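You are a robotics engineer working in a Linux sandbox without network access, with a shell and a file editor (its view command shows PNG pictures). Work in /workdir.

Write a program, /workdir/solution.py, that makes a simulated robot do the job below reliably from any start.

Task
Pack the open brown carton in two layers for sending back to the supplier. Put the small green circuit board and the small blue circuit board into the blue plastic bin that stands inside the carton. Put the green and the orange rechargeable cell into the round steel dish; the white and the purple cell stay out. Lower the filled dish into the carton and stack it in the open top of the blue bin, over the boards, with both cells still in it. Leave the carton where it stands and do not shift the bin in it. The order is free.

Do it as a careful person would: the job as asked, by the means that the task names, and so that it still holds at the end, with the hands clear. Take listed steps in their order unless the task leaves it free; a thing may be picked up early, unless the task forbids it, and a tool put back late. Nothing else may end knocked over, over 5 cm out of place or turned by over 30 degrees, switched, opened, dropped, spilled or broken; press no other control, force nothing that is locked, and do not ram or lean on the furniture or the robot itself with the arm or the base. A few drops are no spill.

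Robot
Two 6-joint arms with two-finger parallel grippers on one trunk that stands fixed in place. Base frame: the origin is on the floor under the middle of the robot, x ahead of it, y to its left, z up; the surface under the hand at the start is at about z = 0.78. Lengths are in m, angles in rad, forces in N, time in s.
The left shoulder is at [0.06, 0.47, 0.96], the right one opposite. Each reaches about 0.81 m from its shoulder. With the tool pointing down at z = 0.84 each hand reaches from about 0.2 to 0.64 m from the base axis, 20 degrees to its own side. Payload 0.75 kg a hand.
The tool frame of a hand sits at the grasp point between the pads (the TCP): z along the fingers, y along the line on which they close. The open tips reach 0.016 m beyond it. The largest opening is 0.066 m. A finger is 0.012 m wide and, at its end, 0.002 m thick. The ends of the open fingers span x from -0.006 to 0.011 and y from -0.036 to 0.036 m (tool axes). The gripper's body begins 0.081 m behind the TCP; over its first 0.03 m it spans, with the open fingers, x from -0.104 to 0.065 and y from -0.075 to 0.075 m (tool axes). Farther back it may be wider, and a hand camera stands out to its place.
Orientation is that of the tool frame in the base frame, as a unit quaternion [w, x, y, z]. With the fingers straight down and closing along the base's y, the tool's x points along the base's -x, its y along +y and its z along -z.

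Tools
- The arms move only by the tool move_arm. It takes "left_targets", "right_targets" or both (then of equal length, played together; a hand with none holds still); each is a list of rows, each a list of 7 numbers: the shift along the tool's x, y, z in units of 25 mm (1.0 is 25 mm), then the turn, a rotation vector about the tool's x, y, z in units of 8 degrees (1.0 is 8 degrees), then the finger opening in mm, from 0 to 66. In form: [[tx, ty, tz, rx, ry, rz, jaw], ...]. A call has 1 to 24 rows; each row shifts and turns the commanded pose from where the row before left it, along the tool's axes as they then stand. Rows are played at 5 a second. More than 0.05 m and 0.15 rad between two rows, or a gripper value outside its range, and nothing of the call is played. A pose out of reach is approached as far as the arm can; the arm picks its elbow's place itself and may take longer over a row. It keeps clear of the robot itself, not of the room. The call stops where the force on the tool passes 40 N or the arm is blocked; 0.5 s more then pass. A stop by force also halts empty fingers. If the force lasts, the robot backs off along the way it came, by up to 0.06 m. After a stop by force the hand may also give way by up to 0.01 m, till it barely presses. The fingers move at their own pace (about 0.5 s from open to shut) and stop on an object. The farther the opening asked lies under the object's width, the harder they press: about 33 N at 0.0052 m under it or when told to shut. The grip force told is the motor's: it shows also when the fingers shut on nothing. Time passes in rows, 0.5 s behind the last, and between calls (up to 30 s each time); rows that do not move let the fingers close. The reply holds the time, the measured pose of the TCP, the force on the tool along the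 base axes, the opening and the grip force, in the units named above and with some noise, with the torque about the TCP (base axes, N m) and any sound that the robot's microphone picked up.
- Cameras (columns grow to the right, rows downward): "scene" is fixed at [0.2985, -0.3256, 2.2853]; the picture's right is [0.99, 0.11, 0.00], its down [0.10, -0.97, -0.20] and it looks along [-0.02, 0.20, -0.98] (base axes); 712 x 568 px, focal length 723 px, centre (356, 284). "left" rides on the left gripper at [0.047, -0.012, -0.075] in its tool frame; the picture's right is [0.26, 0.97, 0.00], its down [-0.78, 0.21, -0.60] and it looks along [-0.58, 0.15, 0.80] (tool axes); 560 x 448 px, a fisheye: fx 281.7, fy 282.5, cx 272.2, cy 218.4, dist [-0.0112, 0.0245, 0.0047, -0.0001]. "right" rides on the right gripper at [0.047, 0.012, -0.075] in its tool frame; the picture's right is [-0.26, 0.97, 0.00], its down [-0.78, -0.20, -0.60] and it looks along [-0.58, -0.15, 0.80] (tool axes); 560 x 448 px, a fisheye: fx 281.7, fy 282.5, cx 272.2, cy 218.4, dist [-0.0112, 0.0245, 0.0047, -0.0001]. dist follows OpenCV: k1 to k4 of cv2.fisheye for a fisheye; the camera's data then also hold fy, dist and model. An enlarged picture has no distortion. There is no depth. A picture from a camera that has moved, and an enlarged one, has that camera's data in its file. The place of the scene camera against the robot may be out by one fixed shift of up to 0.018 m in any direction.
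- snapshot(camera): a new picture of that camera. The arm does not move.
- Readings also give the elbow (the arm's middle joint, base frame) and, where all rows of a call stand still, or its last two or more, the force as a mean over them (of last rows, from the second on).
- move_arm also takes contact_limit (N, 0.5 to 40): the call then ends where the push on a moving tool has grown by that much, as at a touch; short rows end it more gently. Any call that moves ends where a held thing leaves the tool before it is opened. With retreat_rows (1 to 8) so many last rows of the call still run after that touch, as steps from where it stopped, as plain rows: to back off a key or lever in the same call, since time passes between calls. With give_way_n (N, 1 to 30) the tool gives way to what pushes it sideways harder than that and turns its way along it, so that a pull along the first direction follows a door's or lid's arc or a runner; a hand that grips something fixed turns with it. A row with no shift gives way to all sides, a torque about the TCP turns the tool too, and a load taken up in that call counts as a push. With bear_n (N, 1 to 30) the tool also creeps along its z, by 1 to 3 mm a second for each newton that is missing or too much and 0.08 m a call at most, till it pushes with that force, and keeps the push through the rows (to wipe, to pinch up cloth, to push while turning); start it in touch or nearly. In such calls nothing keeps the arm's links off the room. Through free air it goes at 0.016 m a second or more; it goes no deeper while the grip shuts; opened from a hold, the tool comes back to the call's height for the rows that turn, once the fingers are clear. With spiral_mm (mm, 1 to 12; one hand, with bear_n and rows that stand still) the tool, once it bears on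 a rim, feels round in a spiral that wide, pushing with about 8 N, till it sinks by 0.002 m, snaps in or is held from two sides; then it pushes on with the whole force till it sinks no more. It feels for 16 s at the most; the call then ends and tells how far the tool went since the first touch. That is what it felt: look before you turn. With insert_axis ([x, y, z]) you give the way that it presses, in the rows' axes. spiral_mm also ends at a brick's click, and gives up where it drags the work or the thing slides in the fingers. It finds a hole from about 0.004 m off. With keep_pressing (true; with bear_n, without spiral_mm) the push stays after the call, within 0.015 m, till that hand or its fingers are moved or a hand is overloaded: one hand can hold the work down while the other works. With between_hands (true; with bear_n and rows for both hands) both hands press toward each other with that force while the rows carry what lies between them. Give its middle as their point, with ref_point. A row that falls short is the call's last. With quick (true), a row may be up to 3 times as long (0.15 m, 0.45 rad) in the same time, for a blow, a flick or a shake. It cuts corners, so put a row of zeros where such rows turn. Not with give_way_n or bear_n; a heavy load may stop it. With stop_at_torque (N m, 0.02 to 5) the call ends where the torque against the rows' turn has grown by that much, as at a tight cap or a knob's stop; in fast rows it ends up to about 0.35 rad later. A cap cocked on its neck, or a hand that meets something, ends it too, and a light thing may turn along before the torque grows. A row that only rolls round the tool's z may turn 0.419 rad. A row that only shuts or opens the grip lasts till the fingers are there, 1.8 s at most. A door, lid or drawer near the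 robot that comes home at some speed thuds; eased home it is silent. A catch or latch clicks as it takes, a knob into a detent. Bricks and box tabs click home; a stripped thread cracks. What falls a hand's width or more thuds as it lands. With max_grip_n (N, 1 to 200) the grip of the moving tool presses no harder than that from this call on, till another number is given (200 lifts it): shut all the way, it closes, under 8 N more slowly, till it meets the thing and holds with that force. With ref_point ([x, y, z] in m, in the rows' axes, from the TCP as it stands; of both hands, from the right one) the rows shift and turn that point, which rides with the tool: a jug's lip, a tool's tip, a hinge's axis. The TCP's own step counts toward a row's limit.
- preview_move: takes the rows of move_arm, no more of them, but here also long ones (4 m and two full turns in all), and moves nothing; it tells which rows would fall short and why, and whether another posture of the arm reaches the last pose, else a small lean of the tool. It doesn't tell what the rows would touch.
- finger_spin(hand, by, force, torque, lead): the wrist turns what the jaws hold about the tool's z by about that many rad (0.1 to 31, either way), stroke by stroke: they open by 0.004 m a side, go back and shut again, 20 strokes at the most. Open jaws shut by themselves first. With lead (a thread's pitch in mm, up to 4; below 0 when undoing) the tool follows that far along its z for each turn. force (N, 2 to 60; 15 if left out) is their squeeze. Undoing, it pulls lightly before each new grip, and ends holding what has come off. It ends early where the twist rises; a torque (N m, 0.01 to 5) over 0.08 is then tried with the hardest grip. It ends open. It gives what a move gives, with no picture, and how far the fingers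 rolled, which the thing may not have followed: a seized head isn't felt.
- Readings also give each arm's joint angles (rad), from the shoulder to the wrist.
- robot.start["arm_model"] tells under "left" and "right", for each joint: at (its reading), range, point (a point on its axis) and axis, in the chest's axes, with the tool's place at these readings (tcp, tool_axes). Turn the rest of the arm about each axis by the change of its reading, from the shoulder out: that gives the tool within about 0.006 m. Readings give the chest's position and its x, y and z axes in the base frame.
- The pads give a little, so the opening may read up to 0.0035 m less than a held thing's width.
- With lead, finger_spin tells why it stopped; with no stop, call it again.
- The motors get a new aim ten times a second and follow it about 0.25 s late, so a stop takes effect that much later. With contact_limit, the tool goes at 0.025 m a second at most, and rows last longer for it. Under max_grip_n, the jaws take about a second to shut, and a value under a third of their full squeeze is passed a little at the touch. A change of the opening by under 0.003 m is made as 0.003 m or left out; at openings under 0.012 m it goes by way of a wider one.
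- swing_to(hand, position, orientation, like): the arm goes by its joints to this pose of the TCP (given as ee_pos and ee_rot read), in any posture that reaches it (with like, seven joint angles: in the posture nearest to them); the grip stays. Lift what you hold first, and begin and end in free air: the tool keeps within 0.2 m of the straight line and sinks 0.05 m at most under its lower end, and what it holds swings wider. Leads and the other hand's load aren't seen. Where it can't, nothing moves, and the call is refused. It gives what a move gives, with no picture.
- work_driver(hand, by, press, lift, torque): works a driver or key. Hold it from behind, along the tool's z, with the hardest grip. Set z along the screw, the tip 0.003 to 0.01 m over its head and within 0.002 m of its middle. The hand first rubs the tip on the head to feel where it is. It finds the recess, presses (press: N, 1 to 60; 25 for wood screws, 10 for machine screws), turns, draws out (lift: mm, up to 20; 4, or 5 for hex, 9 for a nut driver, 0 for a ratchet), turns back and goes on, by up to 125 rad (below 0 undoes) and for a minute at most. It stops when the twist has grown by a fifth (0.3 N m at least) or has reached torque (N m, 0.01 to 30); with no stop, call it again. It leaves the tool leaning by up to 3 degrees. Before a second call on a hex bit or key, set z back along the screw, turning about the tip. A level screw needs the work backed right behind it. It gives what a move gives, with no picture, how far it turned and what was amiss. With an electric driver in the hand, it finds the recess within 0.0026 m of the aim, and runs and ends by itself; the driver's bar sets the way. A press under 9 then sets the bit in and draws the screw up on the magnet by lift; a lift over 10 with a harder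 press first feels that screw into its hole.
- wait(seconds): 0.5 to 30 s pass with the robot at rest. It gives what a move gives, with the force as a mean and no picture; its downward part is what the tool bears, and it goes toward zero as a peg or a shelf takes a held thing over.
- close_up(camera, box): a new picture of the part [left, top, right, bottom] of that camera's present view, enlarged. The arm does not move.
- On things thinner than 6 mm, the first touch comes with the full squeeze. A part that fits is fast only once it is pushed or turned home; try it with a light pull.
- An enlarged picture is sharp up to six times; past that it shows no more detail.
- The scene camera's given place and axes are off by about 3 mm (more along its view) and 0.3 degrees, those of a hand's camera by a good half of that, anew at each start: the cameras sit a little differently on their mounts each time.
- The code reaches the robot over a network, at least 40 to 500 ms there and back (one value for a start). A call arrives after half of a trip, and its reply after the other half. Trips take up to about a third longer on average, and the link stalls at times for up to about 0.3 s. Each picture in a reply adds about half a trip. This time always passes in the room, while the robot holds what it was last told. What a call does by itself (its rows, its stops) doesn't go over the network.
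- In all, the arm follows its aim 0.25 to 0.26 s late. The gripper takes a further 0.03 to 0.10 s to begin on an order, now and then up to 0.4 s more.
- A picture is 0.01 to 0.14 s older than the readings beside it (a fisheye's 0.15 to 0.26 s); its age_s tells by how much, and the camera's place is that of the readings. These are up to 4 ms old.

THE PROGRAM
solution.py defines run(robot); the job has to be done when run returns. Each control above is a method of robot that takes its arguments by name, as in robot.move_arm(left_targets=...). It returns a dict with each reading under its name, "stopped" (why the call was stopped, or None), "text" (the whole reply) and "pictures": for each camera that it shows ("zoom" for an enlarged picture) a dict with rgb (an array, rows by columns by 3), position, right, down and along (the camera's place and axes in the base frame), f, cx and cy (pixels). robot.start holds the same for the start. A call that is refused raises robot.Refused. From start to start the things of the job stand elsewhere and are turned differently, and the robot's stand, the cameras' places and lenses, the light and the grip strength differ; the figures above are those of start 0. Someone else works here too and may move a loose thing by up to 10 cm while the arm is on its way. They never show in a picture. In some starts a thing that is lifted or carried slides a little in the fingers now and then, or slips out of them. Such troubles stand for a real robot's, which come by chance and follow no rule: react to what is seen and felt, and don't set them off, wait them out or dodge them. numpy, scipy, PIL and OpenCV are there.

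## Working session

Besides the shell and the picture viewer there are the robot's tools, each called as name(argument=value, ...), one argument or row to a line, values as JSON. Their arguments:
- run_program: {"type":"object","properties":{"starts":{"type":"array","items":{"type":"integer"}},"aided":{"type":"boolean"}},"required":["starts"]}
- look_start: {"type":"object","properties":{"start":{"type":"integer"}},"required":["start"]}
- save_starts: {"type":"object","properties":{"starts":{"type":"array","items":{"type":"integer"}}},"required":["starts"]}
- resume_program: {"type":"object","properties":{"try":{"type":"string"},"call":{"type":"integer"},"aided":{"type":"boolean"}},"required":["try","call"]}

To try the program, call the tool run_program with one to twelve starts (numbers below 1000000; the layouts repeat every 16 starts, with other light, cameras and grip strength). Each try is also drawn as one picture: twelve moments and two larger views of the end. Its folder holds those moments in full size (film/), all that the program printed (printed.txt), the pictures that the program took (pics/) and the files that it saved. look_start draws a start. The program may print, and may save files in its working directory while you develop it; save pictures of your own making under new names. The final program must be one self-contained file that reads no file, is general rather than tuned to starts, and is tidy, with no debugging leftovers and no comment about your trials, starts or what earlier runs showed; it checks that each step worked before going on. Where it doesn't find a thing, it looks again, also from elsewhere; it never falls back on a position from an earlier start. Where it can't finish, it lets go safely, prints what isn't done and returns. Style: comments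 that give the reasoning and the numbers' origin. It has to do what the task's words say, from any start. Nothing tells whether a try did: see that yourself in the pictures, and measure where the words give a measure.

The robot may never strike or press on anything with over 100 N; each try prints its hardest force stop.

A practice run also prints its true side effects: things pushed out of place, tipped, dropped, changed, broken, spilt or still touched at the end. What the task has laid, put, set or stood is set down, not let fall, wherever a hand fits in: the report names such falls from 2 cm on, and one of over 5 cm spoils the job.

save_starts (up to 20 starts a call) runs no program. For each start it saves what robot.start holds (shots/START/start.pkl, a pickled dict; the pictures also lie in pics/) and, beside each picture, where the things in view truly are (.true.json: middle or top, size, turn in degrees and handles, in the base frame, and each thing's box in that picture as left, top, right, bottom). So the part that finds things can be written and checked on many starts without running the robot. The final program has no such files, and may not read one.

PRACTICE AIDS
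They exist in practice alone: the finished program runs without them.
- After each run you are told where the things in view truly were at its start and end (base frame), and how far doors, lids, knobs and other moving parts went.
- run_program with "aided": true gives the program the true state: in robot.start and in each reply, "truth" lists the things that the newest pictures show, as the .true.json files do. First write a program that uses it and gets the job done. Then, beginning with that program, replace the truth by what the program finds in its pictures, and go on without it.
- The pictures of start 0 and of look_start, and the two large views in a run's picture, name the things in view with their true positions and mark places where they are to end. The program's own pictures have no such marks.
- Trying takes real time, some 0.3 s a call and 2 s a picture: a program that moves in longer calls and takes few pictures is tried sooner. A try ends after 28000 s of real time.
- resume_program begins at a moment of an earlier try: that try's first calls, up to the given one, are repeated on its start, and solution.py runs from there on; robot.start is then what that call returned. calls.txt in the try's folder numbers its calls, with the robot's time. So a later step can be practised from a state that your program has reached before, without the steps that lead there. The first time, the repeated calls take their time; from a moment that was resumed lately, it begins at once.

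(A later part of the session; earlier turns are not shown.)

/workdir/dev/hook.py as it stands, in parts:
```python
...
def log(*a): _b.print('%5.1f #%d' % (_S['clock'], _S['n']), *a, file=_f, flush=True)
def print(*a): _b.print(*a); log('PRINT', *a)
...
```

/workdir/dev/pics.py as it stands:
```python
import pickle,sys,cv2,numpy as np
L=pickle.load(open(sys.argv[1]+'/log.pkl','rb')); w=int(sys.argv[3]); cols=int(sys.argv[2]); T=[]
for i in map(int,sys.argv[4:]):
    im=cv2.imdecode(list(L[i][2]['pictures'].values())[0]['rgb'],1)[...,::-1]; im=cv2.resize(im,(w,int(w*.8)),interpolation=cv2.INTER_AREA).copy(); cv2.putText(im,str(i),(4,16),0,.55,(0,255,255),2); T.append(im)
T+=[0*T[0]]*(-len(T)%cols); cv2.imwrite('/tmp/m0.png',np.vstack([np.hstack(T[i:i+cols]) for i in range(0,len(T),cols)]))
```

```bash
cd /workdir && cat parts/p4.py parts/p6.py
```

```text
# ---------------------------------------------------------------- the arms
# The six joints, in the order used here: base, shoulder, elbow, forearm roll, wrist pitch, wrist roll.

# Friction lets a joint rest short of its aim, whichever way it went. From commanded against read angles:
# this much, and at shoulder and elbow more for each metre that the wrist is out, as their load grows.
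DEAD_BAND = np.array([0.15, 0.35, 0.2, 0.1, 0.1, 0.1]) * DEG
DEAD_BAND_GROWTH = np.array([0, 1.8, 0.6, 0, 0, 0]) * DEG
# The angles that plans keep to. They lie inside the joints' ranges, and away from the stretched elbow
# and the straight wrist, where the joints swing widely for small moves. The elbow's upper end keeps
# the hand off the arm's own base.
LOWEST = np.array([-np.pi, -2.6, 0.55, -1.3, 0.35, -2.8])
HIGHEST = np.array([np.pi, -0.2, 2.5, 1.3, 2.1, 2.8])


class Arm:
    """One arm. `read` is the tool's pose by the motors, `tool` its true pose as far as that is known."""

    def __init__(self, robot, side, errors):
        self.robot, self.side = robot, side
        model = robot.start["arm_model"][side]
        shoulder, elbow, wrist = np.array(model["point"])[[1, 3, 5]]
        self.shoulder = place(pose(robot.start["chest position"], np.array(robot.start["chest axes"]).T), shoulder)
        self.upper, self.fore, self.hand = np.linalg.norm([elbow - shoulder, wrist - elbow, model["tcp"] - wrist], axis=1)
        self.camera_side = 1 if side == "right" else -1     # along the tool's y
        self.errors = errors            # the six joints' offsets, then the shift and turn that they leave unexplained
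        self.mount = None               # how the camera sits off its nominal place, once measured
        self.play = np.zeros(6)         # how far each joint's aim is ahead of it
        self.jaw = WIDE_OPEN            # the opening that is asked for
        self.load = None                # the thing in the hand,
        self.grip = None                # the tool's pose in its frame as planned,
        self.held = None                # its frame in the tool's as last seen,
        self.width = None               # the opening at which it was gripped,
        self.taken = None               # and from which spot, with which pose of the tool
        self.note(robot.start)
        self.last_look = self.read

    def note(self, reply):
        w, x, y, z = reply[self.side + "_ee_rot"]
        self.read = pose(reply[self.side + "_ee_pos"], Rotation.from_quat([x, y, z, w]).as_matrix())
        self.opening = reply[self.side + "_opening"]

    def linkage(self, tool):
        """The joints' angles for a pose (or a stack of them), elbow up, and the tool's shift and turn per joint."""
        tcp, along = tool[..., :3, 3], tool[..., :3, 2]
        wrist = tcp - self.hand * along
        out = wrist - self.shoulder
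        span = np.linalg.norm(out, axis=-1)
        bearing = np.arctan2(out[..., 1], out[..., 0])
        across = heading(bearing + np.pi / 2)
        rise = np.arctan2(out[..., 2], np.hypot(out[..., 0], out[..., 1])) + np.arccos(np.clip(
            (self.upper ** 2 + span ** 2 - self.fore ** 2) / (2 * self.upper * span), -1, 1))
        upper = np.cos(rise)[..., None] * heading(bearing) + np.sin(rise)[..., None] * UP
        elbow = self.shoulder + self.upper * upper
        fore = unit(wrist - elbow)
        hinge = unit(np.cross(fore, along))
        angles = np.stack([bearing, -rise, angle_about(across, upper, fore), angle_about(fore, across, hinge),
                           angle_about(hinge, fore, along), angle_about(along, hinge, tool[..., :3, 1])], -1)
        axes = np.stack(np.broadcast_arrays(UP, across, across, fore, hinge, along), -2)
        pivots = np.stack(np.broadcast_arrays(self.shoulder, self.shoulder, elbow, wrist, wrist, wrist), -2)
        return angles, np.concatenate([np.cross(axes, tcp[..., None, :] - pivots), axes], -1).swapaxes(-1, -2)

    def error_at(self, read):
        return self.linkage(read)[1] @ self.errors[:6] + self.errors[6:]

    @property
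    def tool(self):
        return nudged(self.read, self.error_at(self.read))

    @property
    def slide(self):
        """How the load has shifted and turned from its planned place between the pads, in tool axes."""
        return change_between(PADS, self.held @ self.grip @ PADS)

    def reading_for(self, tool):
        read = tool
        for _ in range(3):
            read = nudged(tool, -self.error_at(read))
        return read

    def strain(self, tools):
        """How far the poses take the worst joint beyond the angles that plans keep to; below 0 within them."""
        angles = self.linkage(self.reading_for(tools))[0]
        return np.maximum(LOWEST - angles, angles - HIGHEST)[..., 1:].max(-1)

    def within_reach(self, path):
        """The poses, each leant towards the shoulder as little as it takes to keep the elbow bent."""
        away = np.cross(UP, unit((self.shoulder - path[:, :3, 3]) * [1, 1, 0]))
        leans = np.arange(0, 30)[:, None, None] * DEG * np.c_[0 * away, away]
        options = nudged(path, leans)
        bent = self.linkage(self.reading_for(options))[0][..., 2] >= LOWEST[2] - 0.05
        return options[bent.argmax(0), np.arange(len(path))]

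    def between(self, first, second, step):
        """Poses along the straight way. The yaw is counted from the arm's bearing, so the wrist never winds up."""
        ends = []
        for tool in (first, second):
            bearing = self.linkage(tool)[0][0]
            lean = np.cross(-UP, tool[:3, 2])
            lean = unit(lean) * np.arctan2(np.linalg.norm(lean), -tool[2, 2])
            ends.append(np.r_[tool[:3, 3], lean, bearing + wrapped(yaw_of(turn(-lean) @ tool[:3, :3] @ DOWN) - bearing)])
        way = ends[1] - ends[0]
        count = int(np.ceil(max(np.linalg.norm(way[:3]), 0.22 * np.linalg.norm(way[3:]), 1e-6) / step))
        mixed = ends[0] + np.arange(1, count + 1)[:, None] / count * way
        return pose(mixed[:, :3], turn(mixed[:, 3:6]) @ turn(mixed[:, 6:] * UP) @ DOWN)

    def follow(self, path):
        """Go through the true poses, each joint aimed ahead by its dead band. Gives why it stopped, or None."""
        path = np.concatenate([self.read[None], self.reading_for(path)])
        angles, rates = self.linkage(path)
        out = np.linalg.norm((path[:, :3, 3] - self.hand * path[:, :3, 2] - self.shoulder)[:, :2], axis=1)
        bands, plays = DEAD_BAND + out[:, None] * DEAD_BAND_GROWTH, [self.play]
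        for moved, band in zip(wrapped(np.diff(angles, axis=0)), bands[1:]):
            # A joint is swung through its band only for a real move, not for one as small as the arm's scatter.
            plays.append(np.clip(plays[-1] + 5 * moved, -band, band))
        aims = nudged(path, (rates @ np.array(plays)[..., None])[..., 0])
        rows = []
        for first, second in zip(aims, aims[1:]):
            step = change_between(np.eye(4), inverse(first) @ second)
            parts = int(max(np.linalg.norm(step[:3]) / 0.048, np.linalg.norm(step[3:]) / 0.145)) + 1    # a row's limits
            rows += [np.r_[turn(-step[3:] * i / parts) @ step[:3] / 0.025, step[3:] / (8 * DEG)] / parts for i in range(parts)]
        stopped = self.send(rows + [np.zeros(6)])
        self.play = np.zeros(6) if stopped else plays[-1]
        return stopped

    def ease(self, goal):
        """Take back the part of the last move that the tool could not follow, and with it the push."""
        shift = self.read[:3, :3].T @ (self.tool[:3, 3] - goal[:3, 3])
        self.send([np.r_[shift / 0.025, 0, 0, 0], np.zeros(6)])

    def send(self, rows):
        for at in range(0, len(rows), 24):
            targets = [[*map(float, row), 1000 * float(self.jaw)] for row in rows[at:at + 24]]
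            reply = self.robot.move_arm(**{self.side + "_targets": targets})
            self.note(reply)
            if reply["stopped"]:
                return reply["stopped"]
        return None

    def set_jaw(self, opening):
        """Open or shut the fingers with the arm at rest; they take up to a second."""
        self.jaw = opening
        self.send([np.zeros(6)] * 4)


# ---------------------------------------------------------------- plans

# The arm keeps clear of the robot's stand by itself, and then falls short. By preview_move, it does
# so where the hand's body, or the TCP, is both behind this x and below this z.
STAND_BODY, STAND_TCP = (0.16, 0.905), (0.205, 0.85)


def cheapest(cost, ranges):
    """The row of numbers within the ranges that costs least: the best of many tries, each bettered in ever smaller steps."""
    low, high = np.array(ranges, float).T
    random = np.random.default_rng(0)
    tries = random.uniform(low, high, (250 * len(low), len(low)))
    costs = cost(tries)
    keep = np.argsort(costs)[:20]
    best, least = tries[keep], costs[keep]
    for step in np.geomspace(0.15, 0.01, 4 * len(low)):
        steps = random.normal(0, step, (len(best), 10, len(low))) * (random.random((len(best), 10, len(low))) < 0.6)
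        tries = np.clip(best[:, None] + steps * (high - low), low, high - 1e-9)
        costs = cost(tries.reshape(-1, len(low))).reshape(len(best), -1)
        better = costs.min(1) < least
        best[better], least[better] = tries[better, costs.argmin(1)[better]], costs.min(1)[better]
        keep = np.argsort(least)[:max(5, len(best) - 1)]
        best, least = best[keep], least[keep]
    return best[:1]


class Planner:
    """Chooses grasps, places and ways that leave the hand the most room."""

    def __init__(self, room):
        self.room = room

    def clearances(self, arm, tools, openings, ignore=()):
        """For each pose, the distance of hand and load from what is known, and from the guessed clutter."""
        room, tcp = self.room, tools[:, :3, 3]
        body = place(tools, HAND_POINTS)
        points = np.concatenate([body, place(tools, finger_points(openings))], 1)
        known = np.minimum(room.clearance(points, tcp, ignore), body[..., 2].min(1) - BENCH)
        if arm.load is not None:
            load = place(tools @ arm.held, arm.load.points)
            known = np.minimum(known, room.clearance(load, tcp, ("bin",) if arm.load is room.dish else ()))
            points = np.concatenate([points, load], 1)
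        return known, room.clutter_distance(points[:, ::3])

    def pose_cost(self, arm, tools, openings, ignore=()):
        """About 1 for a clearance of 9 mm, which is three times the error with which a hand gets to a pose,
        and steeply more under 4 mm. Where it is to be had for nothing, far more room is taken."""
        known, guessed = self.clearances(arm, tools, openings, ignore)
        strain = arm.strain(tools)
        body, tcp = place(tools, HAND_POINTS), tools[:, :3, 3]
        stand = np.minimum(corner_distance(body[..., 0] - STAND_BODY[0], body[..., 2] - STAND_BODY[1]).min(-1),
                           corner_distance(tcp[:, 0] - STAND_TCP[0], tcp[:, 2] - STAND_TCP[1]))
        return ((np.maximum(0.015 - known, 0) / 0.006) ** 2 + np.maximum(0.004 - known, 0) / 0.0004 + 0.3 * np.exp(-known / 0.02)
                + np.clip((0.01 - guessed) / 0.015, 0, 1.5) + np.clip((0.012 - stand) / 0.005, 0, 8)
                + (np.maximum(strain + 0.2, 0) / 0.2) ** 2 + 20 * (strain > 0) + 0.1 * np.abs(arm.linkage(tools)[0][:, 5]))

    def check(self, arm, tool, opening, ignore, what):
        if self.clearances(arm, tool[None], opening, ignore)[0][0] < 0.002 or arm.strain(tool) > 0:
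            raise Setback(f"the {arm.side} hand has no room or reach to {what}")

    def grasp(self, arm, thing):
        """The best tool pose in the thing's frame, and the opening to come with."""
        def cost(numbers):
            grips, openings, dislike = thing.grips(numbers)
            if thing is self.room.dish:     # from outside the rim the camera sees the dish's whole outline, from inside two arcs
                dislike += 3 * (arm.camera_side * (grips[:, :2, 1] * grips[:, :2, 3]).sum(1) < 0)
            return dislike + self.pose_cost(arm, thing.frame @ grips, openings, [thing])

        grips, openings, _ = thing.grips(cheapest(cost, thing.grip_range))
        self.check(arm, thing.frame @ grips[0], openings[0], [thing], f"take the {thing.name}")
        return grips[0], openings[0]

    def rest(self, arm, spot, opening, within=np.inf):
        """The best pose for the load in the frame of what it is to rest on; the hand is to go little farther than `within`."""
        thing, support, tcp = arm.load, self.room.support(spot, arm.load)[0], arm.tool[:3, 3]

        def cost(numbers):
            rests, dislike = thing.rests(numbers)
            tools = support @ rests @ inverse(arm.held)
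            return dislike + self.pose_cost(arm, tools, opening) + np.linalg.norm(tools[:, :3, 3] - tcp, axis=1) / within

        rest = thing.rests(cheapest(cost, thing.rest_range))[0][0]
        self.check(arm, support @ rest @ inverse(arm.held), opening, (), f"set the {thing.name} down")
        return rest

    def way(self, arm, goal, step, ignore=()):
        """Poses that lead to the goal: straight, or up, across and down, no higher than is needed to keep clear."""
        start, options = arm.tool, []
        for height in BENCH + np.array([0, 0.08, 0.12, 0.16, 0.20, 0.23, 0.25, 0.27]):
            stops = [start] + [shifted(end, UP * max(height - end[2, 3], 0)) for end in (start, goal)] + [goal]
            legs = [arm.between(first, second, 0.01) for first, second in zip(stops, stops[1:]) if gap(first, second) > 1e-6]
            path = arm.within_reach(np.concatenate([start[None]] + legs))
            known, guessed = self.clearances(arm, path, arm.jaw, ignore)
            tight = min(known[0], known[-1], 0.008) - 0.003 - known.min()
            cost = (np.maximum(0.02 - known, 0) ** 2 + 0.3 * np.clip(0.02 - guessed, 0, 0.02) ** 2).sum() + 2e-5 * len(path)
            options.append((max(tight, 0), cost, len(options), stops))
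        tight, _, _, stops = min(options)
        if tight > 0.002:
            raise Setback(f"the {arm.side} hand has no clear way")
        legs = [arm.between(first, second, step) for first, second in zip(stops, stops[1:]) if gap(first, second) > 1e-6]
        return arm.within_reach(np.concatenate(legs or [goal[None]]))
```

```bash
cd /workdir && grep -n "not seen in the bin" runs/029_start108/log.txt | head -2; n=$(grep -n "not seen in the bin" runs/029_start108/log.txt | head -1 | cut -d: -f1); sed -n "$((n-42)),$((n+6))p" runs/029_start108/log.txt | cut -c1-230
```

```text
238:369.6 #218 PRINT Setback: the dish is not seen in the bin
307.1 #184   locate dish bench True ['327:0.17', '328:0.18', '326:0.84'] [ 281.9 -288.2  780. ] yaw 0 tilt 0.1 true [ 280. -290.  801.] yaw 150.0 tilt 0 z [0.78, 0.822]
307.1 #185   locate green cell dish True ['52:0.96'] [ 286.5 -292.3  801. ] yaw 38 tilt 0.1 true [ 284. -294.  801.] yaw 128.0 tilt 45 z [0.791, 0.811]
307.1 #186   locate orange cell dish True ['52:0.96'] [ 262.  -259.5  801. ] yaw 38 tilt 0.1 true [ 261. -260.  801.] yaw -52.0 tilt 45 z [0.791, 0.811]
307.1 #187   locate green board bin True ['111:1.00'] [393.8  68.9 788. ] yaw 97 tilt 0.0 true [392.  68. 799.] yaw 97.0 tilt 0 z [0.788, 0.81]
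307.1 #188   locate blue board bin True ['80:0.15', '53:0.23', '80:0.84'] [298.3  38.8 788. ] yaw -86 tilt 0.1 true [296.  38. 799.] yaw -86.0 tilt 0 z [0.788, 0.81]
307.1 #188 plan take the dish [ 330.7 -239.4  810.9] yaw 138 tilt 21.0 open 26 clear [24.4 83. ] strain -0.67
314.8 #190 look right [ 342.1 -234.   894.7] yaw 138 tilt 22.0 open 26.7 off [-1.2  0.1 -0.3  1.5  1.9  0.3] []
314.8 #190   boxes False ['0:0.00'] [341.7  50.4   0.8 341.8  49.3   3.9]
314.8 #190   locate dish bench True ['134:0.89'] [ 278.4 -290.7  780. ] yaw -0 tilt 0.1 true [ 280. -290.  801.] yaw 150.0 tilt 0 z [0.78, 0.822]
314.8 #190   locate green cell dish True ['27:1.00'] [ 283.  -294.6  801. ] yaw 38 tilt 0.1 true [ 284. -294.  801.] yaw 128.0 tilt 45 z [0.791, 0.811]
314.8 #190   locate orange cell dish True ['29:0.97'] [ 257.9 -262.   801. ] yaw 38 tilt 0.1 true [ 261. -260.  801.] yaw -52.0 tilt 45 z [0.791, 0.811]
320.7 #193 creep [0.7 1.  1.1]
320.7 #194 look right [ 335.1 -232.4  840.8] yaw 139 tilt 21.1 open 26.7 off [-1.2  0.1 -0.2  1.4  1.8  0.3] []
320.7 #194   boxes False ['0:0.00'] [341.7  50.5   0.8 341.8  49.4   3.8]
320.7 #194   locate dish bench True ['135:0.90'] [ 277.5 -290.8  780. ] yaw 0 tilt 0.1 true [ 280. -290.  801.] yaw 150.0 tilt 0 z [0.78, 0.822]
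320.7 #194   locate green cell dish True ['27:1.00'] [ 281.7 -295.8  801. ] yaw 37 tilt 0.1 true [ 284. -294.  801.] yaw 128.0 tilt 45 z [0.791, 0.811]
320.7 #194   locate orange cell dish True ['35:0.94'] [ 257.2 -261.7  801.1] yaw 38 tilt 0.1 true [ 261. -260.  801.] yaw -52.0 tilt 45 z [0.791, 0.811]
324.3 #196 creep [1.4 0.7]
325.7 #197 creep [1.3]
325.7 #197 lowered [-0.3  0.9  0.8] [4.0, 2.7, 5.8]
327.9 #198 jaw 0 0.0037
330.3 #200 look right [ 326.4 -240.6  838.6] yaw 138 tilt 20.9 open 4.0 off [-1.1  0.  -0.2  1.4  1.7  0.4] []
330.3 #200   load True ['116:0.81', '118:0.83', '118:0.83', '111:0.53', '115:0.40', '115:0.42', '119:0.67', '107:0.56', '115:0.77', '114:0.40', '78:0.38', '112:0.39', '36:0.22', '113:0.22', '117:0.84', '112:0.35', '99:0.23', '112:
330.3 #200   boxes False ['0:0.00'] [341.7  50.5   0.8 341.7  49.4   3.8]
335.5 #202 look right [ 327.  -239.9 1037.5] yaw 139 tilt 20.6 open 4.0 off [-1.1  0.  -0.2  1.4  1.7  0.4] []
335.5 #202   load True ['117:0.85', '116:0.85', '116:0.85', '113:0.49', '113:0.34', '114:0.35', '126:0.55', '110:0.66', '114:0.71', '112:0.54', '83:0.36', '111:0.40', '37:0.35', '114:0.24', '115:0.74', '114:0.49', '89:0.36', '110:
335.5 #202   boxes False ['0:0.00'] [341.7  50.5   0.8 341.7  49.4   3.8]
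335.5 #202 plan set the dish down [283.3  10.4 918. ] yaw -51 tilt 14.7 open 15 clear [ 8.4 78. ] strain -0.60
350.7 #206 look right [ 283.4    9.6 1041.2] yaw -52 tilt 13.4 open 4.0 off [-1.1  0.  -0.2  1.4  1.7  0.4] []
350.7 #206   load True ['117:0.61', '115:0.89', '115:0.70', '108:0.50', '108:0.49', '110:0.52', '117:0.51', '115:0.88', '114:0.85', '114:0.55', '85:0.24', '108:0.36', '35:0.20', '117:0.19', '114:0.76', '112:0.45', '104:0.38', '132
350.7 #206   boxes True ['49:0.96'] [341.6  50.6   0.8 341.7  49.5   3.8]
360.6 #211 creep [2.1 1.8 3.5 1.9 1.2]
360.6 #212 look right [281.2   8.7 944.5] yaw -52 tilt 13.8 open 4.0 off [-1.1  0.  -0.1  1.5  1.7  0.4] []
360.6 #212   load True ['115:0.97'] held [  4.6 -56.   55.2] [337.8  45.9 904.3] yaw 169 tilt 6.3 true [337.  46. 925.] yaw -42.0 tilt 7 z [0.895, 0.955]
360.6 #212   boxes True ['70:0.99'] [341.5  50.6   0.8 341.6  49.4   3.8]
362.6 #213 creep [0.6]
364.0 #214 creep [1.1]
364.0 #214 lowered [ 1.  -0.5  0. ] [0.0, 2.7, 4.4]
365.8 #215 jaw 0.015 0.015
369.6 #218 look right [ 274.3    3.9 1010.2] yaw -52 tilt 14.6 open 15.0 off [-1.2  0.  -0.1  1.5  1.7  0.4] []
369.6 #218   boxes True ['142:0.99'] [341.6  50.6   0.8 341.6  49.4   3.8]
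369.6 #218   locate dish bin False ['132:0.30', '130:0.35', '110:0.38', '126:0.44']  true [339.  42. 830.] yaw -48.0 tilt 16 z [0.782, 0.878]
369.6 #218 PRINT Setback: the dish is not seen in the bin
375.1 #221   locate dish bin False ['327:0.31', '330:0.35', '330:0.42']  true [339.  42. 830.] yaw -48.0 tilt 16 z [0.782, 0.878]
375.1 #222   locate dish bin False ['330:0.29', '328:0.32', '330:0.44']  true [339.  42. 830.] yaw -48.0 tilt 16 z [0.782, 0.878]
375.1 #223   locate dish bin False ['328:0.30', '330:0.34', '330:0.42']  true [339.  42. 830.] yaw -48.0 tilt 16 z [0.782, 0.878]
375.1 #224   locate dish bench False ['289:0.07', '263:0.11', '290:0.14']  true [339.  42. 830.] yaw -48.0 tilt 16 z [0.782, 0.878]
375.1 #225   locate dish bench False ['311:0.12', '254:0.13', '312:0.16']  true [339.  42. 830.] yaw -48.0 tilt 16 z [0.782, 0.878]
375.1 #226   locate dish bench False ['325:0.05', '254:0.16', '312:0.17']  true [339.  42. 830.] yaw -48.0 tilt 16 z [0.782, 0.878]
```

```bash
cd /workdir && python dev/pics.py runs/029_start108 2 700 212 218 221 222; ls runs/029_start108 runs/029_start108/film | head -40; n=$(grep -n "not seen in the bin" runs/029_start110/log.txt | head -1 | cut -d: -f1); sed -n "$((n-16)),$((n+1))p" runs/029_start110/log.txt | cut -c1-230; cat dev/seat.py
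```

```text
runs/029_start108:
calls.txt
film
film.png
log.pkl
log.txt
pics
printed.txt
solution.py
states.pkl

runs/029_start108/film:
00_0s.png
01_94s.png
02_184s.png
03_419s.png
04_622s.png
05_905s.png
06_1200s.png
07_1530s.png
08_1708s.png
09_1945s.png
10_2120s.png
11_2317s.png
299.5 #196   boxes False ['18:0.94'] [343.5  -0.3   0.9 343.6  -1.3   3.8]
299.5 #196 plan set the dish down [284.3 -40.5 917.9] yaw -49 tilt 14.0 open 14 clear [ 9.2 60.5] strain -0.65
318.6 #201 look right [ 282.8  -40.2 1046.4] yaw -49 tilt 13.5 open 3.2 off [-0.9  0.3 -0.5  1.4  0.4 -0.4] []
318.6 #201   load True ['129:0.71', '129:0.82', '122:0.59', '121:0.57', '122:0.43', '122:0.41', '131:0.59', '124:0.44', '120:0.55', '125:0.46', '80:0.35', '125:0.32', '39:0.33', '125:0.33', '121:0.53', '122:0.42', '120:0.33', '122
318.6 #201   boxes True ['47:0.98'] [343.6  -0.1   0.9 343.7  -1.2   3.8]
328.5 #207 creep [0.5 2.5 3.2 1.  1.1 1.2]
328.5 #208 look right [285.1 -39.9 943. ] yaw -49 tilt 13.0 open 3.2 off [-0.8  0.3 -0.5  1.5  0.3 -0.3] []
328.5 #208   load True ['129:0.74', '129:0.85', '129:0.85', '121:0.50', '122:0.50', '122:0.52', '133:0.53', '129:0.85', '110:0.52', '126:0.36', '82:0.37', '124:0.33', '42:0.24', '124:0.28', '120:0.58', '122:0.31', '120:0.33', '132
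328.5 #208   boxes True ['57:0.96'] [343.6  -0.2   0.9 343.6  -1.2   3.8]
330.7 #209 creep [2.5]
332.1 #210 creep [1.3]
332.1 #210 lowered [-0.7 -1.1 -0.3] [2.5, 2.2, 4.4]
334.6 #211 jaw 0.014199999999999999 0.0142
338.2 #214 look right [ 277.6  -44.2 1007.4] yaw -49 tilt 14.2 open 14.2 off [-0.8  0.3 -0.5  1.5  0.4 -0.4] []
338.2 #214   boxes True ['140:0.99'] [343.7  -0.1   0.9 343.7  -1.2   3.8]
338.2 #214   locate dish bin False ['140:0.31', '129:0.34', '124:0.36', '126:0.42']  true [336.  -7. 834.] yaw 134.0 tilt 15 z [0.786, 0.881]
338.2 #214 PRINT Setback: the dish is not seen in the bin
343.0 #217   locate dish bin False ['330:0.28', '299:0.37', '328:0.39']  true [336.  -7. 834.] yaw 134.0 tilt 15 z [0.786, 0.881]
exec(open('/workdir/dev/rs.py').read())
import re
for run in [r.split('/')[-2] for a in sys.argv[1:] for r in sorted(glob.glob('/workdir/runs/%s*/states.pkl'%a))]:
    R=Run(run); L=open('/workdir/runs/%s/log.txt'%run).read().splitlines()
    m=[re.match(r"\s*[\d.]+ #(\d+)   locate dish bin True",l) for l in L]; m=[int(x[1]) for x in m if x]
    if not m: continue
    out=[]
    for i in m[-2:]:
        k=min([j for j in R.S if j>i],default=None)
        if k is None: continue
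        R.at(k); s=inverse(R.room.support('bin',R.room.dish)[0])@R.room.dish.frame
        rim=place(s,UP*DISH_HEIGHT); out.append('rim %s up %s'%((rim-UP*DISH_HEIGHT)*1000,s[:2,2]/DEG))
    t=R.truth('dish'); pl=[l for l in L if 'set the dish' in l][-1]
    print(run,*out,t['tilt'],t['centre'],pl.split('down')[1][:22])
```

View /tmp/m0.png

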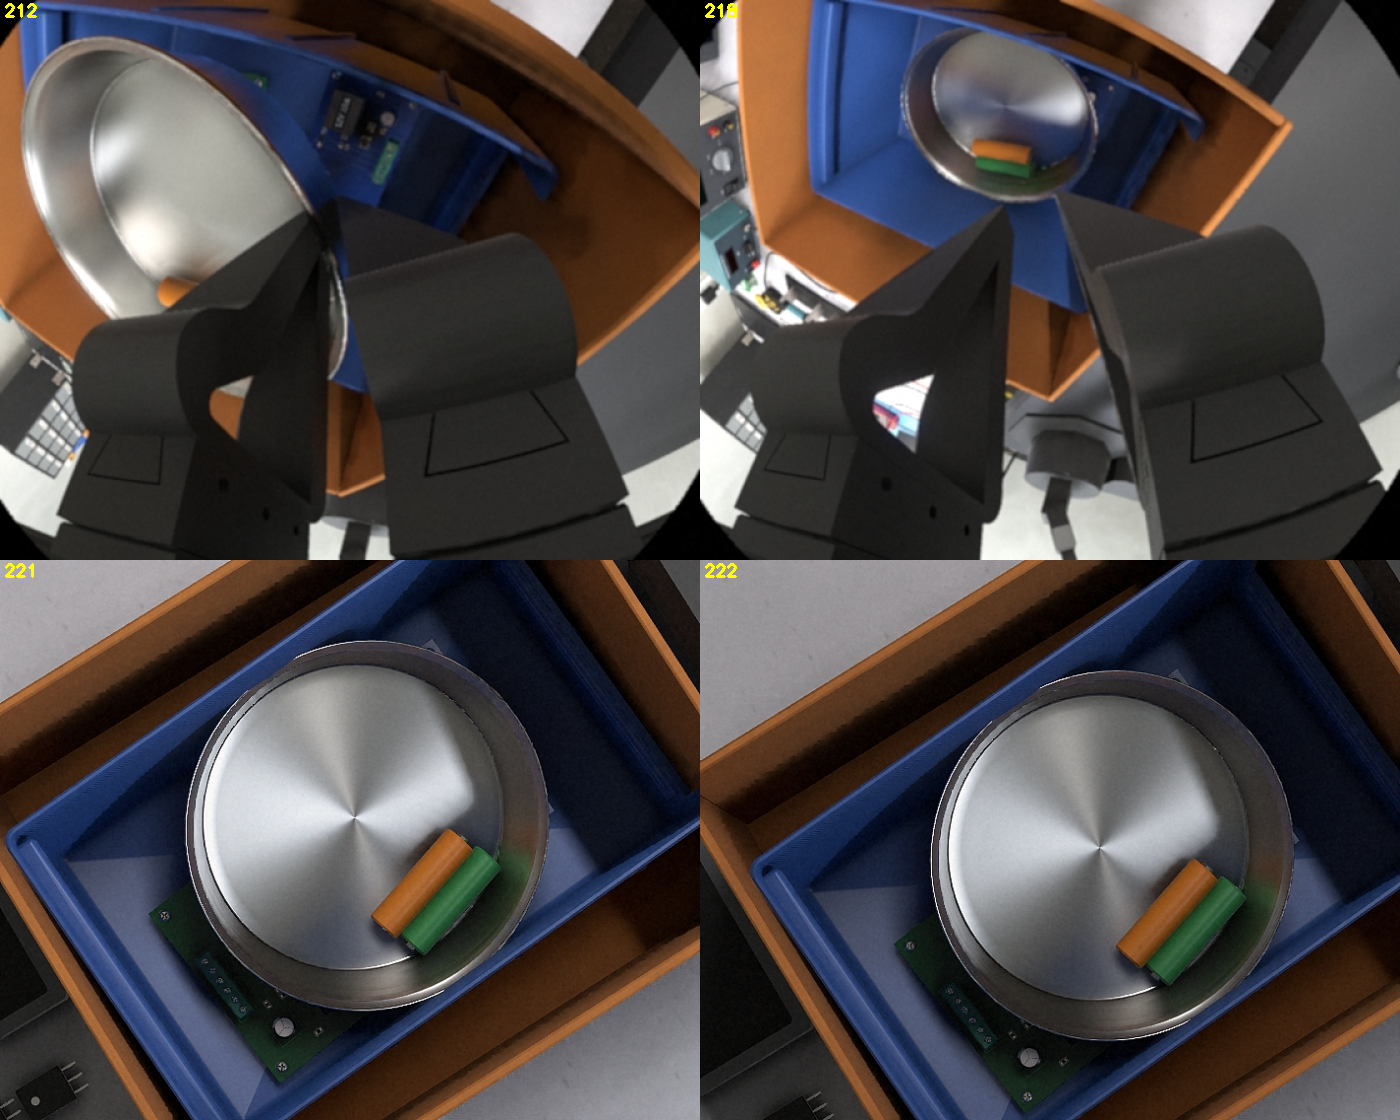

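```bash
cd /workdir && cat dev/rs.py | head -50; cat > dev/seat2.py <<'E'
import pickle,glob,sys,numpy as np
for f in sorted(glob.glob('/workdir/runs/0[12]*/log.pkl')):
    try: L=pickle.load(open(f,'rb'))
    except Exception as e: continue
    seq=[];b=None
    for i,(n,k,r) in enumerate(L):
        T={t['name']:t for t in r.get('truth') or []}
        if 'repair bin' in T: b=T['repair bin']
        d=T.get('steel parts dish')
        if d and b and np.hypot(*(np.array(d['centre'][:2])-b['centre'][:2]))<0.04 and d['centre'][2]<0.905:
            key=(tuple(d['centre']),d['yaw'],d['tilt'])
            if not seq or seq[-1][0]!=key: seq.append((key,i,d,b))
    for key,i,d,b in seq[:3]:
        a=np.radians(b['yaw']); o=np.array(d['centre'][:2])-b['centre'][:2]
        o=np.array([[np.cos(a),np.sin(a)],[-np.sin(a),np.cos(a)]])@o*1000
        print(f.split('/')[-2],i,'off',o.round(0),'z',d['centre'][2],'tilt',d['tilt'],'relyaw %.0f'%((d['yaw']-b['yaw'])%360),'m30 %.0f m22 %.1f m18 %.0f'%tuple((d['yaw']-b['yaw'])%m for m in(30,22.5,18)),b['yaw'])
E
python dev/seat2.py
```

```text
exec(open('/workdir/dev/lib.py').read())
import copy
class Run:
    """restore the room as it was before picture i of a run"""
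    def __init__(s,run):
        run=sorted(glob.glob('/workdir/runs/'+run+'*'),key=len)[0]; s.L=pickle.load(open(run+'/log.pkl','rb')); s.S=pickle.load(open(run+'/states.pkl','rb'))
        s.start=dict(s.L[0][2]); s.start['pictures']={c:s.dec(p) for c,p in s.start['pictures'].items()}; s.room=Room(s)
    def dec(s,p): return dict(p,rgb=cv2.imdecode(p['rgb'],1))
    def snapshot(s,camera): return {'pictures':{camera:s.dec(list(s.L[s.i][2]['pictures'].values())[0])}}
    def truth(s,name):
        for l in s.L[s.i::-1]:
            for t in l[2].get('truth') or []:
                if NAMES.get(t['name'])==name: return t
    def at(s,i):
        s.i=i; room=s.room; st,cov,th,arms=copy.deepcopy(s.S[i]); room.state[:]=st; room.cov=cov
        for t,(sp,f) in zip(room.things,th): t.spot,t.frame=sp,f
        for m,(r,o,mo,lo,h,ll,*g) in zip(room.arms,arms): m.read,m.opening,m.mount,m.held,m.last_look=r,o,mo,h,ll; m.grip=g[0] if g else None; m.load=None if lo is None else room.things[lo]
        cam=s.L[i][1]['camera']; s.arm=room.arms[cam=='right']
        return room.scene_view() if cam=='scene' else room.hand_view(s.arm)
_fi=Fit.__init__; fits=[]
def _fi2(s,v,p,*a,**k): _fi(s,v,p,*a,**k); fits.append((s,p,v.blind.copy()))
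Fit.__init__=_fi2
def show(v,k=-1,z=2):
    x,p,b=fits[k]; v.blind=b; return draw(v,x.camera,p,x.frames,k=z)
def brief(): return [(x.shown,np.round(x.found,2).tolist()) for x,_,_ in fits]
def tilt(f): return np.arccos(min(1,abs(f[2,2])))/DEG
014_start0 213 off [2. 5.] z 0.893 tilt 3 relyaw 294 m30 24 m22 1.5 m18 6 -86.0
014_start0 214 off [2. 6.] z 0.893 tilt 3 relyaw 294 m30 24 m22 1.5 m18 6 -86.0
014_start13 269 off [1. 6.] z 0.896 tilt 2 relyaw 133 m30 13 m22 20.5 m18 7 -86.0
014_start13 270 off [0. 6.] z 0.896 tilt 2 relyaw 133 m30 13 m22 20.5 m18 7 -86.0
015_start3 250 off [0. 1.] z 0.899 tilt 3 relyaw 32 m30 2 m22 9.5 m18 14 -86.0
015_start3 251 off [1. 1.] z 0.895 tilt 3 relyaw 32 m30 2 m22 9.5 m18 14 -86.0
015_start4 216 off [2. 5.] z 0.899 tilt 3 relyaw 293 m30 23 m22 0.5 m18 5 -86.0
015_start4 217 off [1. 5.] z 0.892 tilt 3 relyaw 295 m30 25 m22 2.5 m18 7 -86.0
015_start6 250 off [1. 5.] z 0.896 tilt 3 relyaw 214 m30 4 m22 11.5 m18 16 -86.0
015_start6 251 off [1. 5.] z 0.894 tilt 3 relyaw 214 m30 4 m22 11.5 m18 16 -86.0
017_start1 197 off [3. 3.] z 0.899 tilt 3 relyaw 274 m30 4 m22 4.0 m18 4 -86.0
017_start1 198 off [ 1. -0.] z 0.892 tilt 2 relyaw 270 m30 0 m22 0.0 m18 0 -86.0
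017_start1 199 off [ 1. -0.] z 0.891 tilt 2 relyaw 270 m30 0 m22 0.0 m18 0 -86.0
017_start11 244 off [-1.  6.] z 0.895 tilt 2 relyaw 11 m30 11 m22 11.0 m18 11 -86.0
017_start11 245 off [0. 7.] z 0.892 tilt 2 relyaw 12 m30 12 m22 12.0 m18 12 -86.0
017_start15 229 off [1. 3.] z 0.897 tilt 3 relyaw 26 m30 26 m22 3.5 m18 8 -86.0
017_start15 231 off [1. 3.] z 0.897 tilt 4 relyaw 26 m30 26 m22 3.5 m18 8 -86.0
017_start7 204 off [2. 6.] z 0.897 tilt 8 relyaw 87 m30 27 m22 19.5 m18 15 -86.0
017_start7 205 off [1. 7.] z 0.894 tilt 3 relyaw 87 m30 27 m22 19.5 m18 15 -86.0
017_start7 206 off [1. 7.] z 0.893 tilt 3 relyaw 87 m30 27 m22 19.5 m18 15 -86.0
017_start8 199 off [1. 4.] z 0.898 tilt 3 relyaw 125 m30 5 m22 12.5 m18 17 -86.0
017_start8 200 off [1. 4.] z 0.896 tilt 3 relyaw 125 m30 5 m22 12.5 m18 17 -86.0
017_start9 196 off [1. 4.] z 0.897 tilt 2 relyaw 209 m30 29 m22 6.5 m18 11 -86.0
017_start9 197 off [1. 4.] z 0.896 tilt 2 relyaw 209 m30 29 m22 6.5 m18 11 -86.0
018_start10 200 off [1. 4.] z 0.899 tilt 3 relyaw 213 m30 3 m22 10.5 m18 15 -86.0
018_start10 201 off [1. 4.] z 0.895 tilt 3 relyaw 213 m30 3 m22 10.5 m18 15 -86.0
018_start12 200 off [1. 5.] z 0.897 tilt 3 relyaw 177 m30 27 m22 19.5 m18 15 -86.0
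018_start12 201 off [1. 5.] z 0.896 tilt 3 relyaw 177 m30 27 m22 19.5 m18 15 -86.0
018_start18 195 off [2. 4.] z 0.897 tilt 4 relyaw 34 m30 4 m22 11.5 m18 16 -86.0
018_start18 196 off [2. 5.] z 0.894 tilt 5 relyaw 36 m30 6 m22 13.5 m18 0 -86.0
018_start21 200 off [0. 6.] z 0.9 tilt 3 relyaw 202 m30 22 m22 22.0 m18 4 -86.0
018_start21 201 off [1. 6.] z 0.896 tilt 2 relyaw 201 m30 21 m22 21.0 m18 3 -86.0
018_start29 198 off [1. 5.] z 0.896 tilt 2 relyaw 133 m30 13 m22 20.5 m18 7 -86.0
023_start14 222 off [1. 1.] z 0.899 tilt 4 relyaw 297 m30 27 m22 4.5 m18 9 -86.0
023_start14 223 off [ 3. -0.] z 0.891 tilt 5 relyaw 296 m30 26 m22 3.5 m18 8 -86.0
023_start19 215 off [ 1. -0.] z 0.9 tilt 4 relyaw 285 m30 15 m22 15.0 m18 15 -86.0
023_start19 216 off [ 1. -0.] z 0.896 tilt 4 relyaw 285 m30 15 m22 15.0 m18 15 -86.0
023_start22 201 off [0. 0.] z 0.9 tilt 5 relyaw 219 m30 9 m22 16.5 m18 3 -86.0
023_start22 202 off [2. 1.] z 0.891 tilt 2 relyaw 218 m30 8 m22 15.5 m18 2 -86.0
023_start22 203 off [1. 1.] z 0.891 tilt 2 relyaw 218 m30 8 m22 15.5 m18 2 -86.0
023_start30 204 off [1. 2.] z 0.9 tilt 5 relyaw 235 m30 25 m22 10.0 m18 1 -86.0
023_start30 205 off [2. 1.] z 0.897 tilt 5 relyaw 235 m30 25 m22 10.0 m18 1 -86.0
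023_start46 205 off [ 1. -1.] z 0.9 tilt 5 relyaw 234 m30 24 m22 9.0 m18 0 -86.0
023_start46 206 off [ 1. -1.] z 0.897 tilt 5 relyaw 234 m30 24 m22 9.0 m18 0 -86.0
024_start14 265 off [ 2. -3.] z 0.897 tilt 5 relyaw 46 m30 16 m22 1.0 m18 10 -86.0
024_start14 266 off [ 2. -3.] z 0.896 tilt 5 relyaw 46 m30 16 m22 1.0 m18 10 -86.0
024_start35 232 off [ 1. -2.] z 0.904 tilt 6 relyaw 284 m30 14 m22 14.0 m18 14 -86.0
024_start35 233 off [ 2. -2.] z 0.897 tilt 5 relyaw 285 m30 15 m22 15.0 m18 15 -86.0
024_start40 232 off [ 1. -2.] z 0.902 tilt 6 relyaw 124 m30 4 m22 11.5 m18 16 -86.0
024_start40 233 off [ 2. -2.] z 0.896 tilt 5 relyaw 124 m30 4 m22 11.5 m18 16 -86.0
024_start40 234 off [ 2. -2.] z 0.896 tilt 7 relyaw 124 m30 4 m22 11.5 m18 16 -86.0
024_start51 206 off [ 2. -2.] z 0.901 tilt 6 relyaw 283 m30 13 m22 13.0 m18 13 -86.0
024_start51 207 off [ 2. -2.] z 0.897 tilt 6 relyaw 283 m30 13 m22 13.0 m18 13 -86.0
024_start57 206 off [ 1. -1.] z 0.903 tilt 7 relyaw 213 m30 3 m22 10.5 m18 15 -86.0
024_start57 207 off [ 1. -0.] z 0.891 tilt 1 relyaw 219 m30 9 m22 16.5 m18 3 -86.0
024_start57 208 off [ 1. -0.] z 0.891 tilt 1 relyaw 218 m30 8 m22 15.5 m18 2 -86.0
024_start7 253 off [ 2. -4.] z 0.903 tilt 6 relyaw 211 m30 1 m22 8.5 m18 13 -86.0
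024_start7 254 off [ 2. -4.] z 0.896 tilt 5 relyaw 211 m30 1 m22 8.5 m18 13 -86.0
024_start7 255 off [ 2. -5.] z 0.896 tilt 9 relyaw 211 m30 1 m22 8.5 m18 13 -86.0
025_start7 0 off [ 2. -5.] z 0.896 tilt 9 relyaw 211 m30 1 m22 8.5 m18 13 -86.0
026_start51 0 off [ 2. -2.] z 0.897 tilt 6 relyaw 283 m30 13 m22 13.0 m18 13 -86.0
027_start7 0 off [ 2. -5.] z 0.896 tilt 9 relyaw 211 m30 1 m22 8.5 m18 13 -86.0
027_start7 69 off [ 2. -6.] z 0.896 tilt 7 relyaw 212 m30 2 m22 9.5 m18 14 -86.0
027_start7 70 off [ 3. -6.] z 0.901 tilt 8 relyaw 212 m30 2 m22 9.5 m18 14 -86.0
028_start100 206 off [ 1. -3.] z 0.902 tilt 6 relyaw 184 m30 4 m22 4.0 m18 4 -86.0
028_start100 207 off [ 2. -3.] z 0.896 tilt 5 relyaw 184 m30 4 m22 4.0 m18 4 -86.0
028_start100 208 off [ 2. -4.] z 0.896 tilt 8 relyaw 184 m30 4 m22 4.0 m18 4 -86.0
028_start101 208 off [ 2. -4.] z 0.901 tilt 6 relyaw 60 m30 0 m22 15.0 m18 6 -86.0
028_start101 209 off [ 1. -3.] z 0.891 tilt 1 relyaw 64 m30 4 m22 19.0 m18 10 -86.0
028_start102 206 off [ 2. -1.] z 0.901 tilt 6 relyaw 99 m30 9 m22 9.0 m18 9 -86.0
028_start102 207 off [ 2. -1.] z 0.896 tilt 5 relyaw 99 m30 9 m22 9.0 m18 9 -86.0
028_start102 235 off [1. 3.] z 0.896 tilt 5 relyaw 95 m30 5 m22 5.0 m18 5 -86.0
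028_start103 203 off [ 3. -3.] z 0.903 tilt 6 relyaw 253 m30 13 m22 5.5 m18 1 -86.0
028_start103 204 off [ 2. -3.] z 0.896 tilt 6 relyaw 253 m30 13 m22 5.5 m18 1 -86.0
028_start103 205 off [ 2. -4.] z 0.896 tilt 7 relyaw 252 m30 12 m22 4.5 m18 0 -86.0
028_start104 207 off [-1.  2.] z 0.9 tilt 5 relyaw 284 m30 14 m22 14.0 m18 14 -86.0
028_start104 208 off [-2.  2.] z 0.897 tilt 4 relyaw 285 m30 15 m22 15.0 m18 15 -86.0
028_start105 220 off [ 2. -1.] z 0.903 tilt 5 relyaw 2 m30 2 m22 2.0 m18 2 -86.0
028_start105 221 off [ 2. -1.] z 0.897 tilt 4 relyaw 3 m30 3 m22 3.0 m18 3 -86.0
028_start105 222 off [ 2. -2.] z 0.897 tilt 5 relyaw 3 m30 3 m22 3.0 m18 3 -86.0
028_start106 208 off [ 1. -2.] z 0.903 tilt 6 relyaw 106 m30 16 m22 16.0 m18 16 -86.0
028_start106 209 off [ 1. -2.] z 0.896 tilt 5 relyaw 106 m30 16 m22 16.0 m18 16 -86.0
028_start106 210 off [ 1. -2.] z 0.896 tilt 7 relyaw 106 m30 16 m22 16.0 m18 16 -86.0
028_start107 210 off [ 2. -3.] z 0.903 tilt 6 relyaw 284 m30 14 m22 14.0 m18 14 -86.0
028_start107 211 off [ 2. -3.] z 0.897 tilt 5 relyaw 285 m30 15 m22 15.0 m18 15 -86.0
028_start107 212 off [ 2. -3.] z 0.897 tilt 8 relyaw 285 m30 15 m22 15.0 m18 15 -86.0
029_start108 214 off [ 2. -2.] z 0.902 tilt 6 relyaw 44 m30 14 m22 21.5 m18 8 -86.0
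029_start108 215 off [ 7. -1.] z 0.83 tilt 16 relyaw 38 m30 8 m22 15.5 m18 2 -86.0
029_start109 252 off [ 2. -2.] z 0.903 tilt 6 relyaw 262 m30 22 m22 14.5 m18 10 -86.0
029_start109 253 off [ 2. -2.] z 0.896 tilt 4 relyaw 262 m30 22 m22 14.5 m18 10 -86.0
029_start109 254 off [ 2. -3.] z 0.896 tilt 8 relyaw 262 m30 22 m22 14.5 m18 10 -86.0
029_start110 210 off [ 3. -3.] z 0.902 tilt 5 relyaw 221 m30 11 m22 18.5 m18 5 -86.0
029_start110 211 off [ 6. -4.] z 0.834 tilt 15 relyaw 220 m30 10 m22 17.5 m18 4 -86.0
029_start111 208 off [ 2. -1.] z 0.903 tilt 6 relyaw 264 m30 24 m22 16.5 m18 12 -86.0
029_start111 209 off [ 2. -1.] z 0.895 tilt 5 relyaw 265 m30 25 m22 17.5 m18 13 -86.0
029_start111 210 off [ 2. -3.] z 0.895 tilt 10 relyaw 265 m30 25 m22 17.5 m18 13 -86.0
029_start112 234 off [ 2. -2.] z 0.902 tilt 5 relyaw 130 m30 10 m22 17.5 m18 4 -86.0
029_start112 235 off [ 2. -2.] z 0.897 tilt 5 relyaw 130 m30 10 m22 17.5 m18 4 -86.0
029_start112 236 off [ 2. -2.] z 0.897 tilt 7 relyaw 130 m30 10 m22 17.5 m18 4 -86.0
029_start113 211 off [ 1. -3.] z 0.903 tilt 6 relyaw 157 m30 7 m22 22.0 m18 13 -86.0
029_start113 212 off [ 2. -3.] z 0.897 tilt 4 relyaw 157 m30 7 m22 22.0 m18 13 -86.0
029_start113 213 off [ 2. -3.] z 0.897 tilt 6 relyaw 157 m30 7 m22 22.0 m18 13 -86.0
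029_start114 209 off [ 1. -2.] z 0.903 tilt 5 relyaw 286 m30 16 m22 16.0 m18 16 -86.0
029_start114 210 off [-0. -2.] z 0.901 tilt 5 relyaw 286 m30 16 m22 16.0 m18 16 -86.0
029_start114 211 off [ 2. -2.] z 0.896 tilt 4 relyaw 286 m30 16 m22 16.0 m18 16 -86.0
029_start115 214 off [ 2. -3.] z 0.903 tilt 6 relyaw 288 m30 18 m22 18.0 m18 0 -86.0
029_start115 215 off [ 2. -3.] z 0.896 tilt 4 relyaw 289 m30 19 m22 19.0 m18 1 -86.0
029_start115 216 off [ 2. -3.] z 0.896 tilt 7 relyaw 290 m30 20 m22 20.0 m18 2 -86.0
029_start116 255 off [ 3. -2.] z 0.897 tilt 8 relyaw 210 m30 0 m22 7.5 m18 12 -86.0
029_start116 284 off [ 4. -4.] z 0.897 tilt 6 relyaw 212 m30 2 m22 9.5 m18 14 -86.0
029_start116 285 off [ 3. -5.] z 0.9 tilt 8 relyaw 212 m30 2 m22 9.5 m18 14 -86.0
029_start117 214 off [ 2. -2.] z 0.9 tilt 6 relyaw 78 m30 18 m22 10.5 m18 6 -86.0
029_start117 215 off [ 2. -2.] z 0.897 tilt 5 relyaw 78 m30 18 m22 10.5 m18 6 -86.0
029_start117 243 off [ 2. -1.] z 0.897 tilt 5 relyaw 79 m30 19 m22 11.5 m18 7 -87.0
029_start118 205 off [ 1. -3.] z 0.903 tilt 6 relyaw 106 m30 16 m22 16.0 m18 16 -86.0
029_start118 206 off [ 2. -3.] z 0.896 tilt 5 relyaw 107 m30 17 m22 17.0 m18 17 -86.0
029_start118 207 off [ 2. -3.] z 0.896 tilt 6 relyaw 107 m30 17 m22 17.0 m18 17 -86.0
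029_start119 208 off [ 2. -2.] z 0.902 tilt 7 relyaw 309 m30 9 m22 16.5 m18 3 -86.0
029_start119 209 off [ 2. -2.] z 0.897 tilt 5 relyaw 309 m30 9 m22 16.5 m18 3 -86.0
029_start119 210 off [ 2. -2.] z 0.897 tilt 6 relyaw 309 m30 9 m22 16.5 m18 3 -86.0
```

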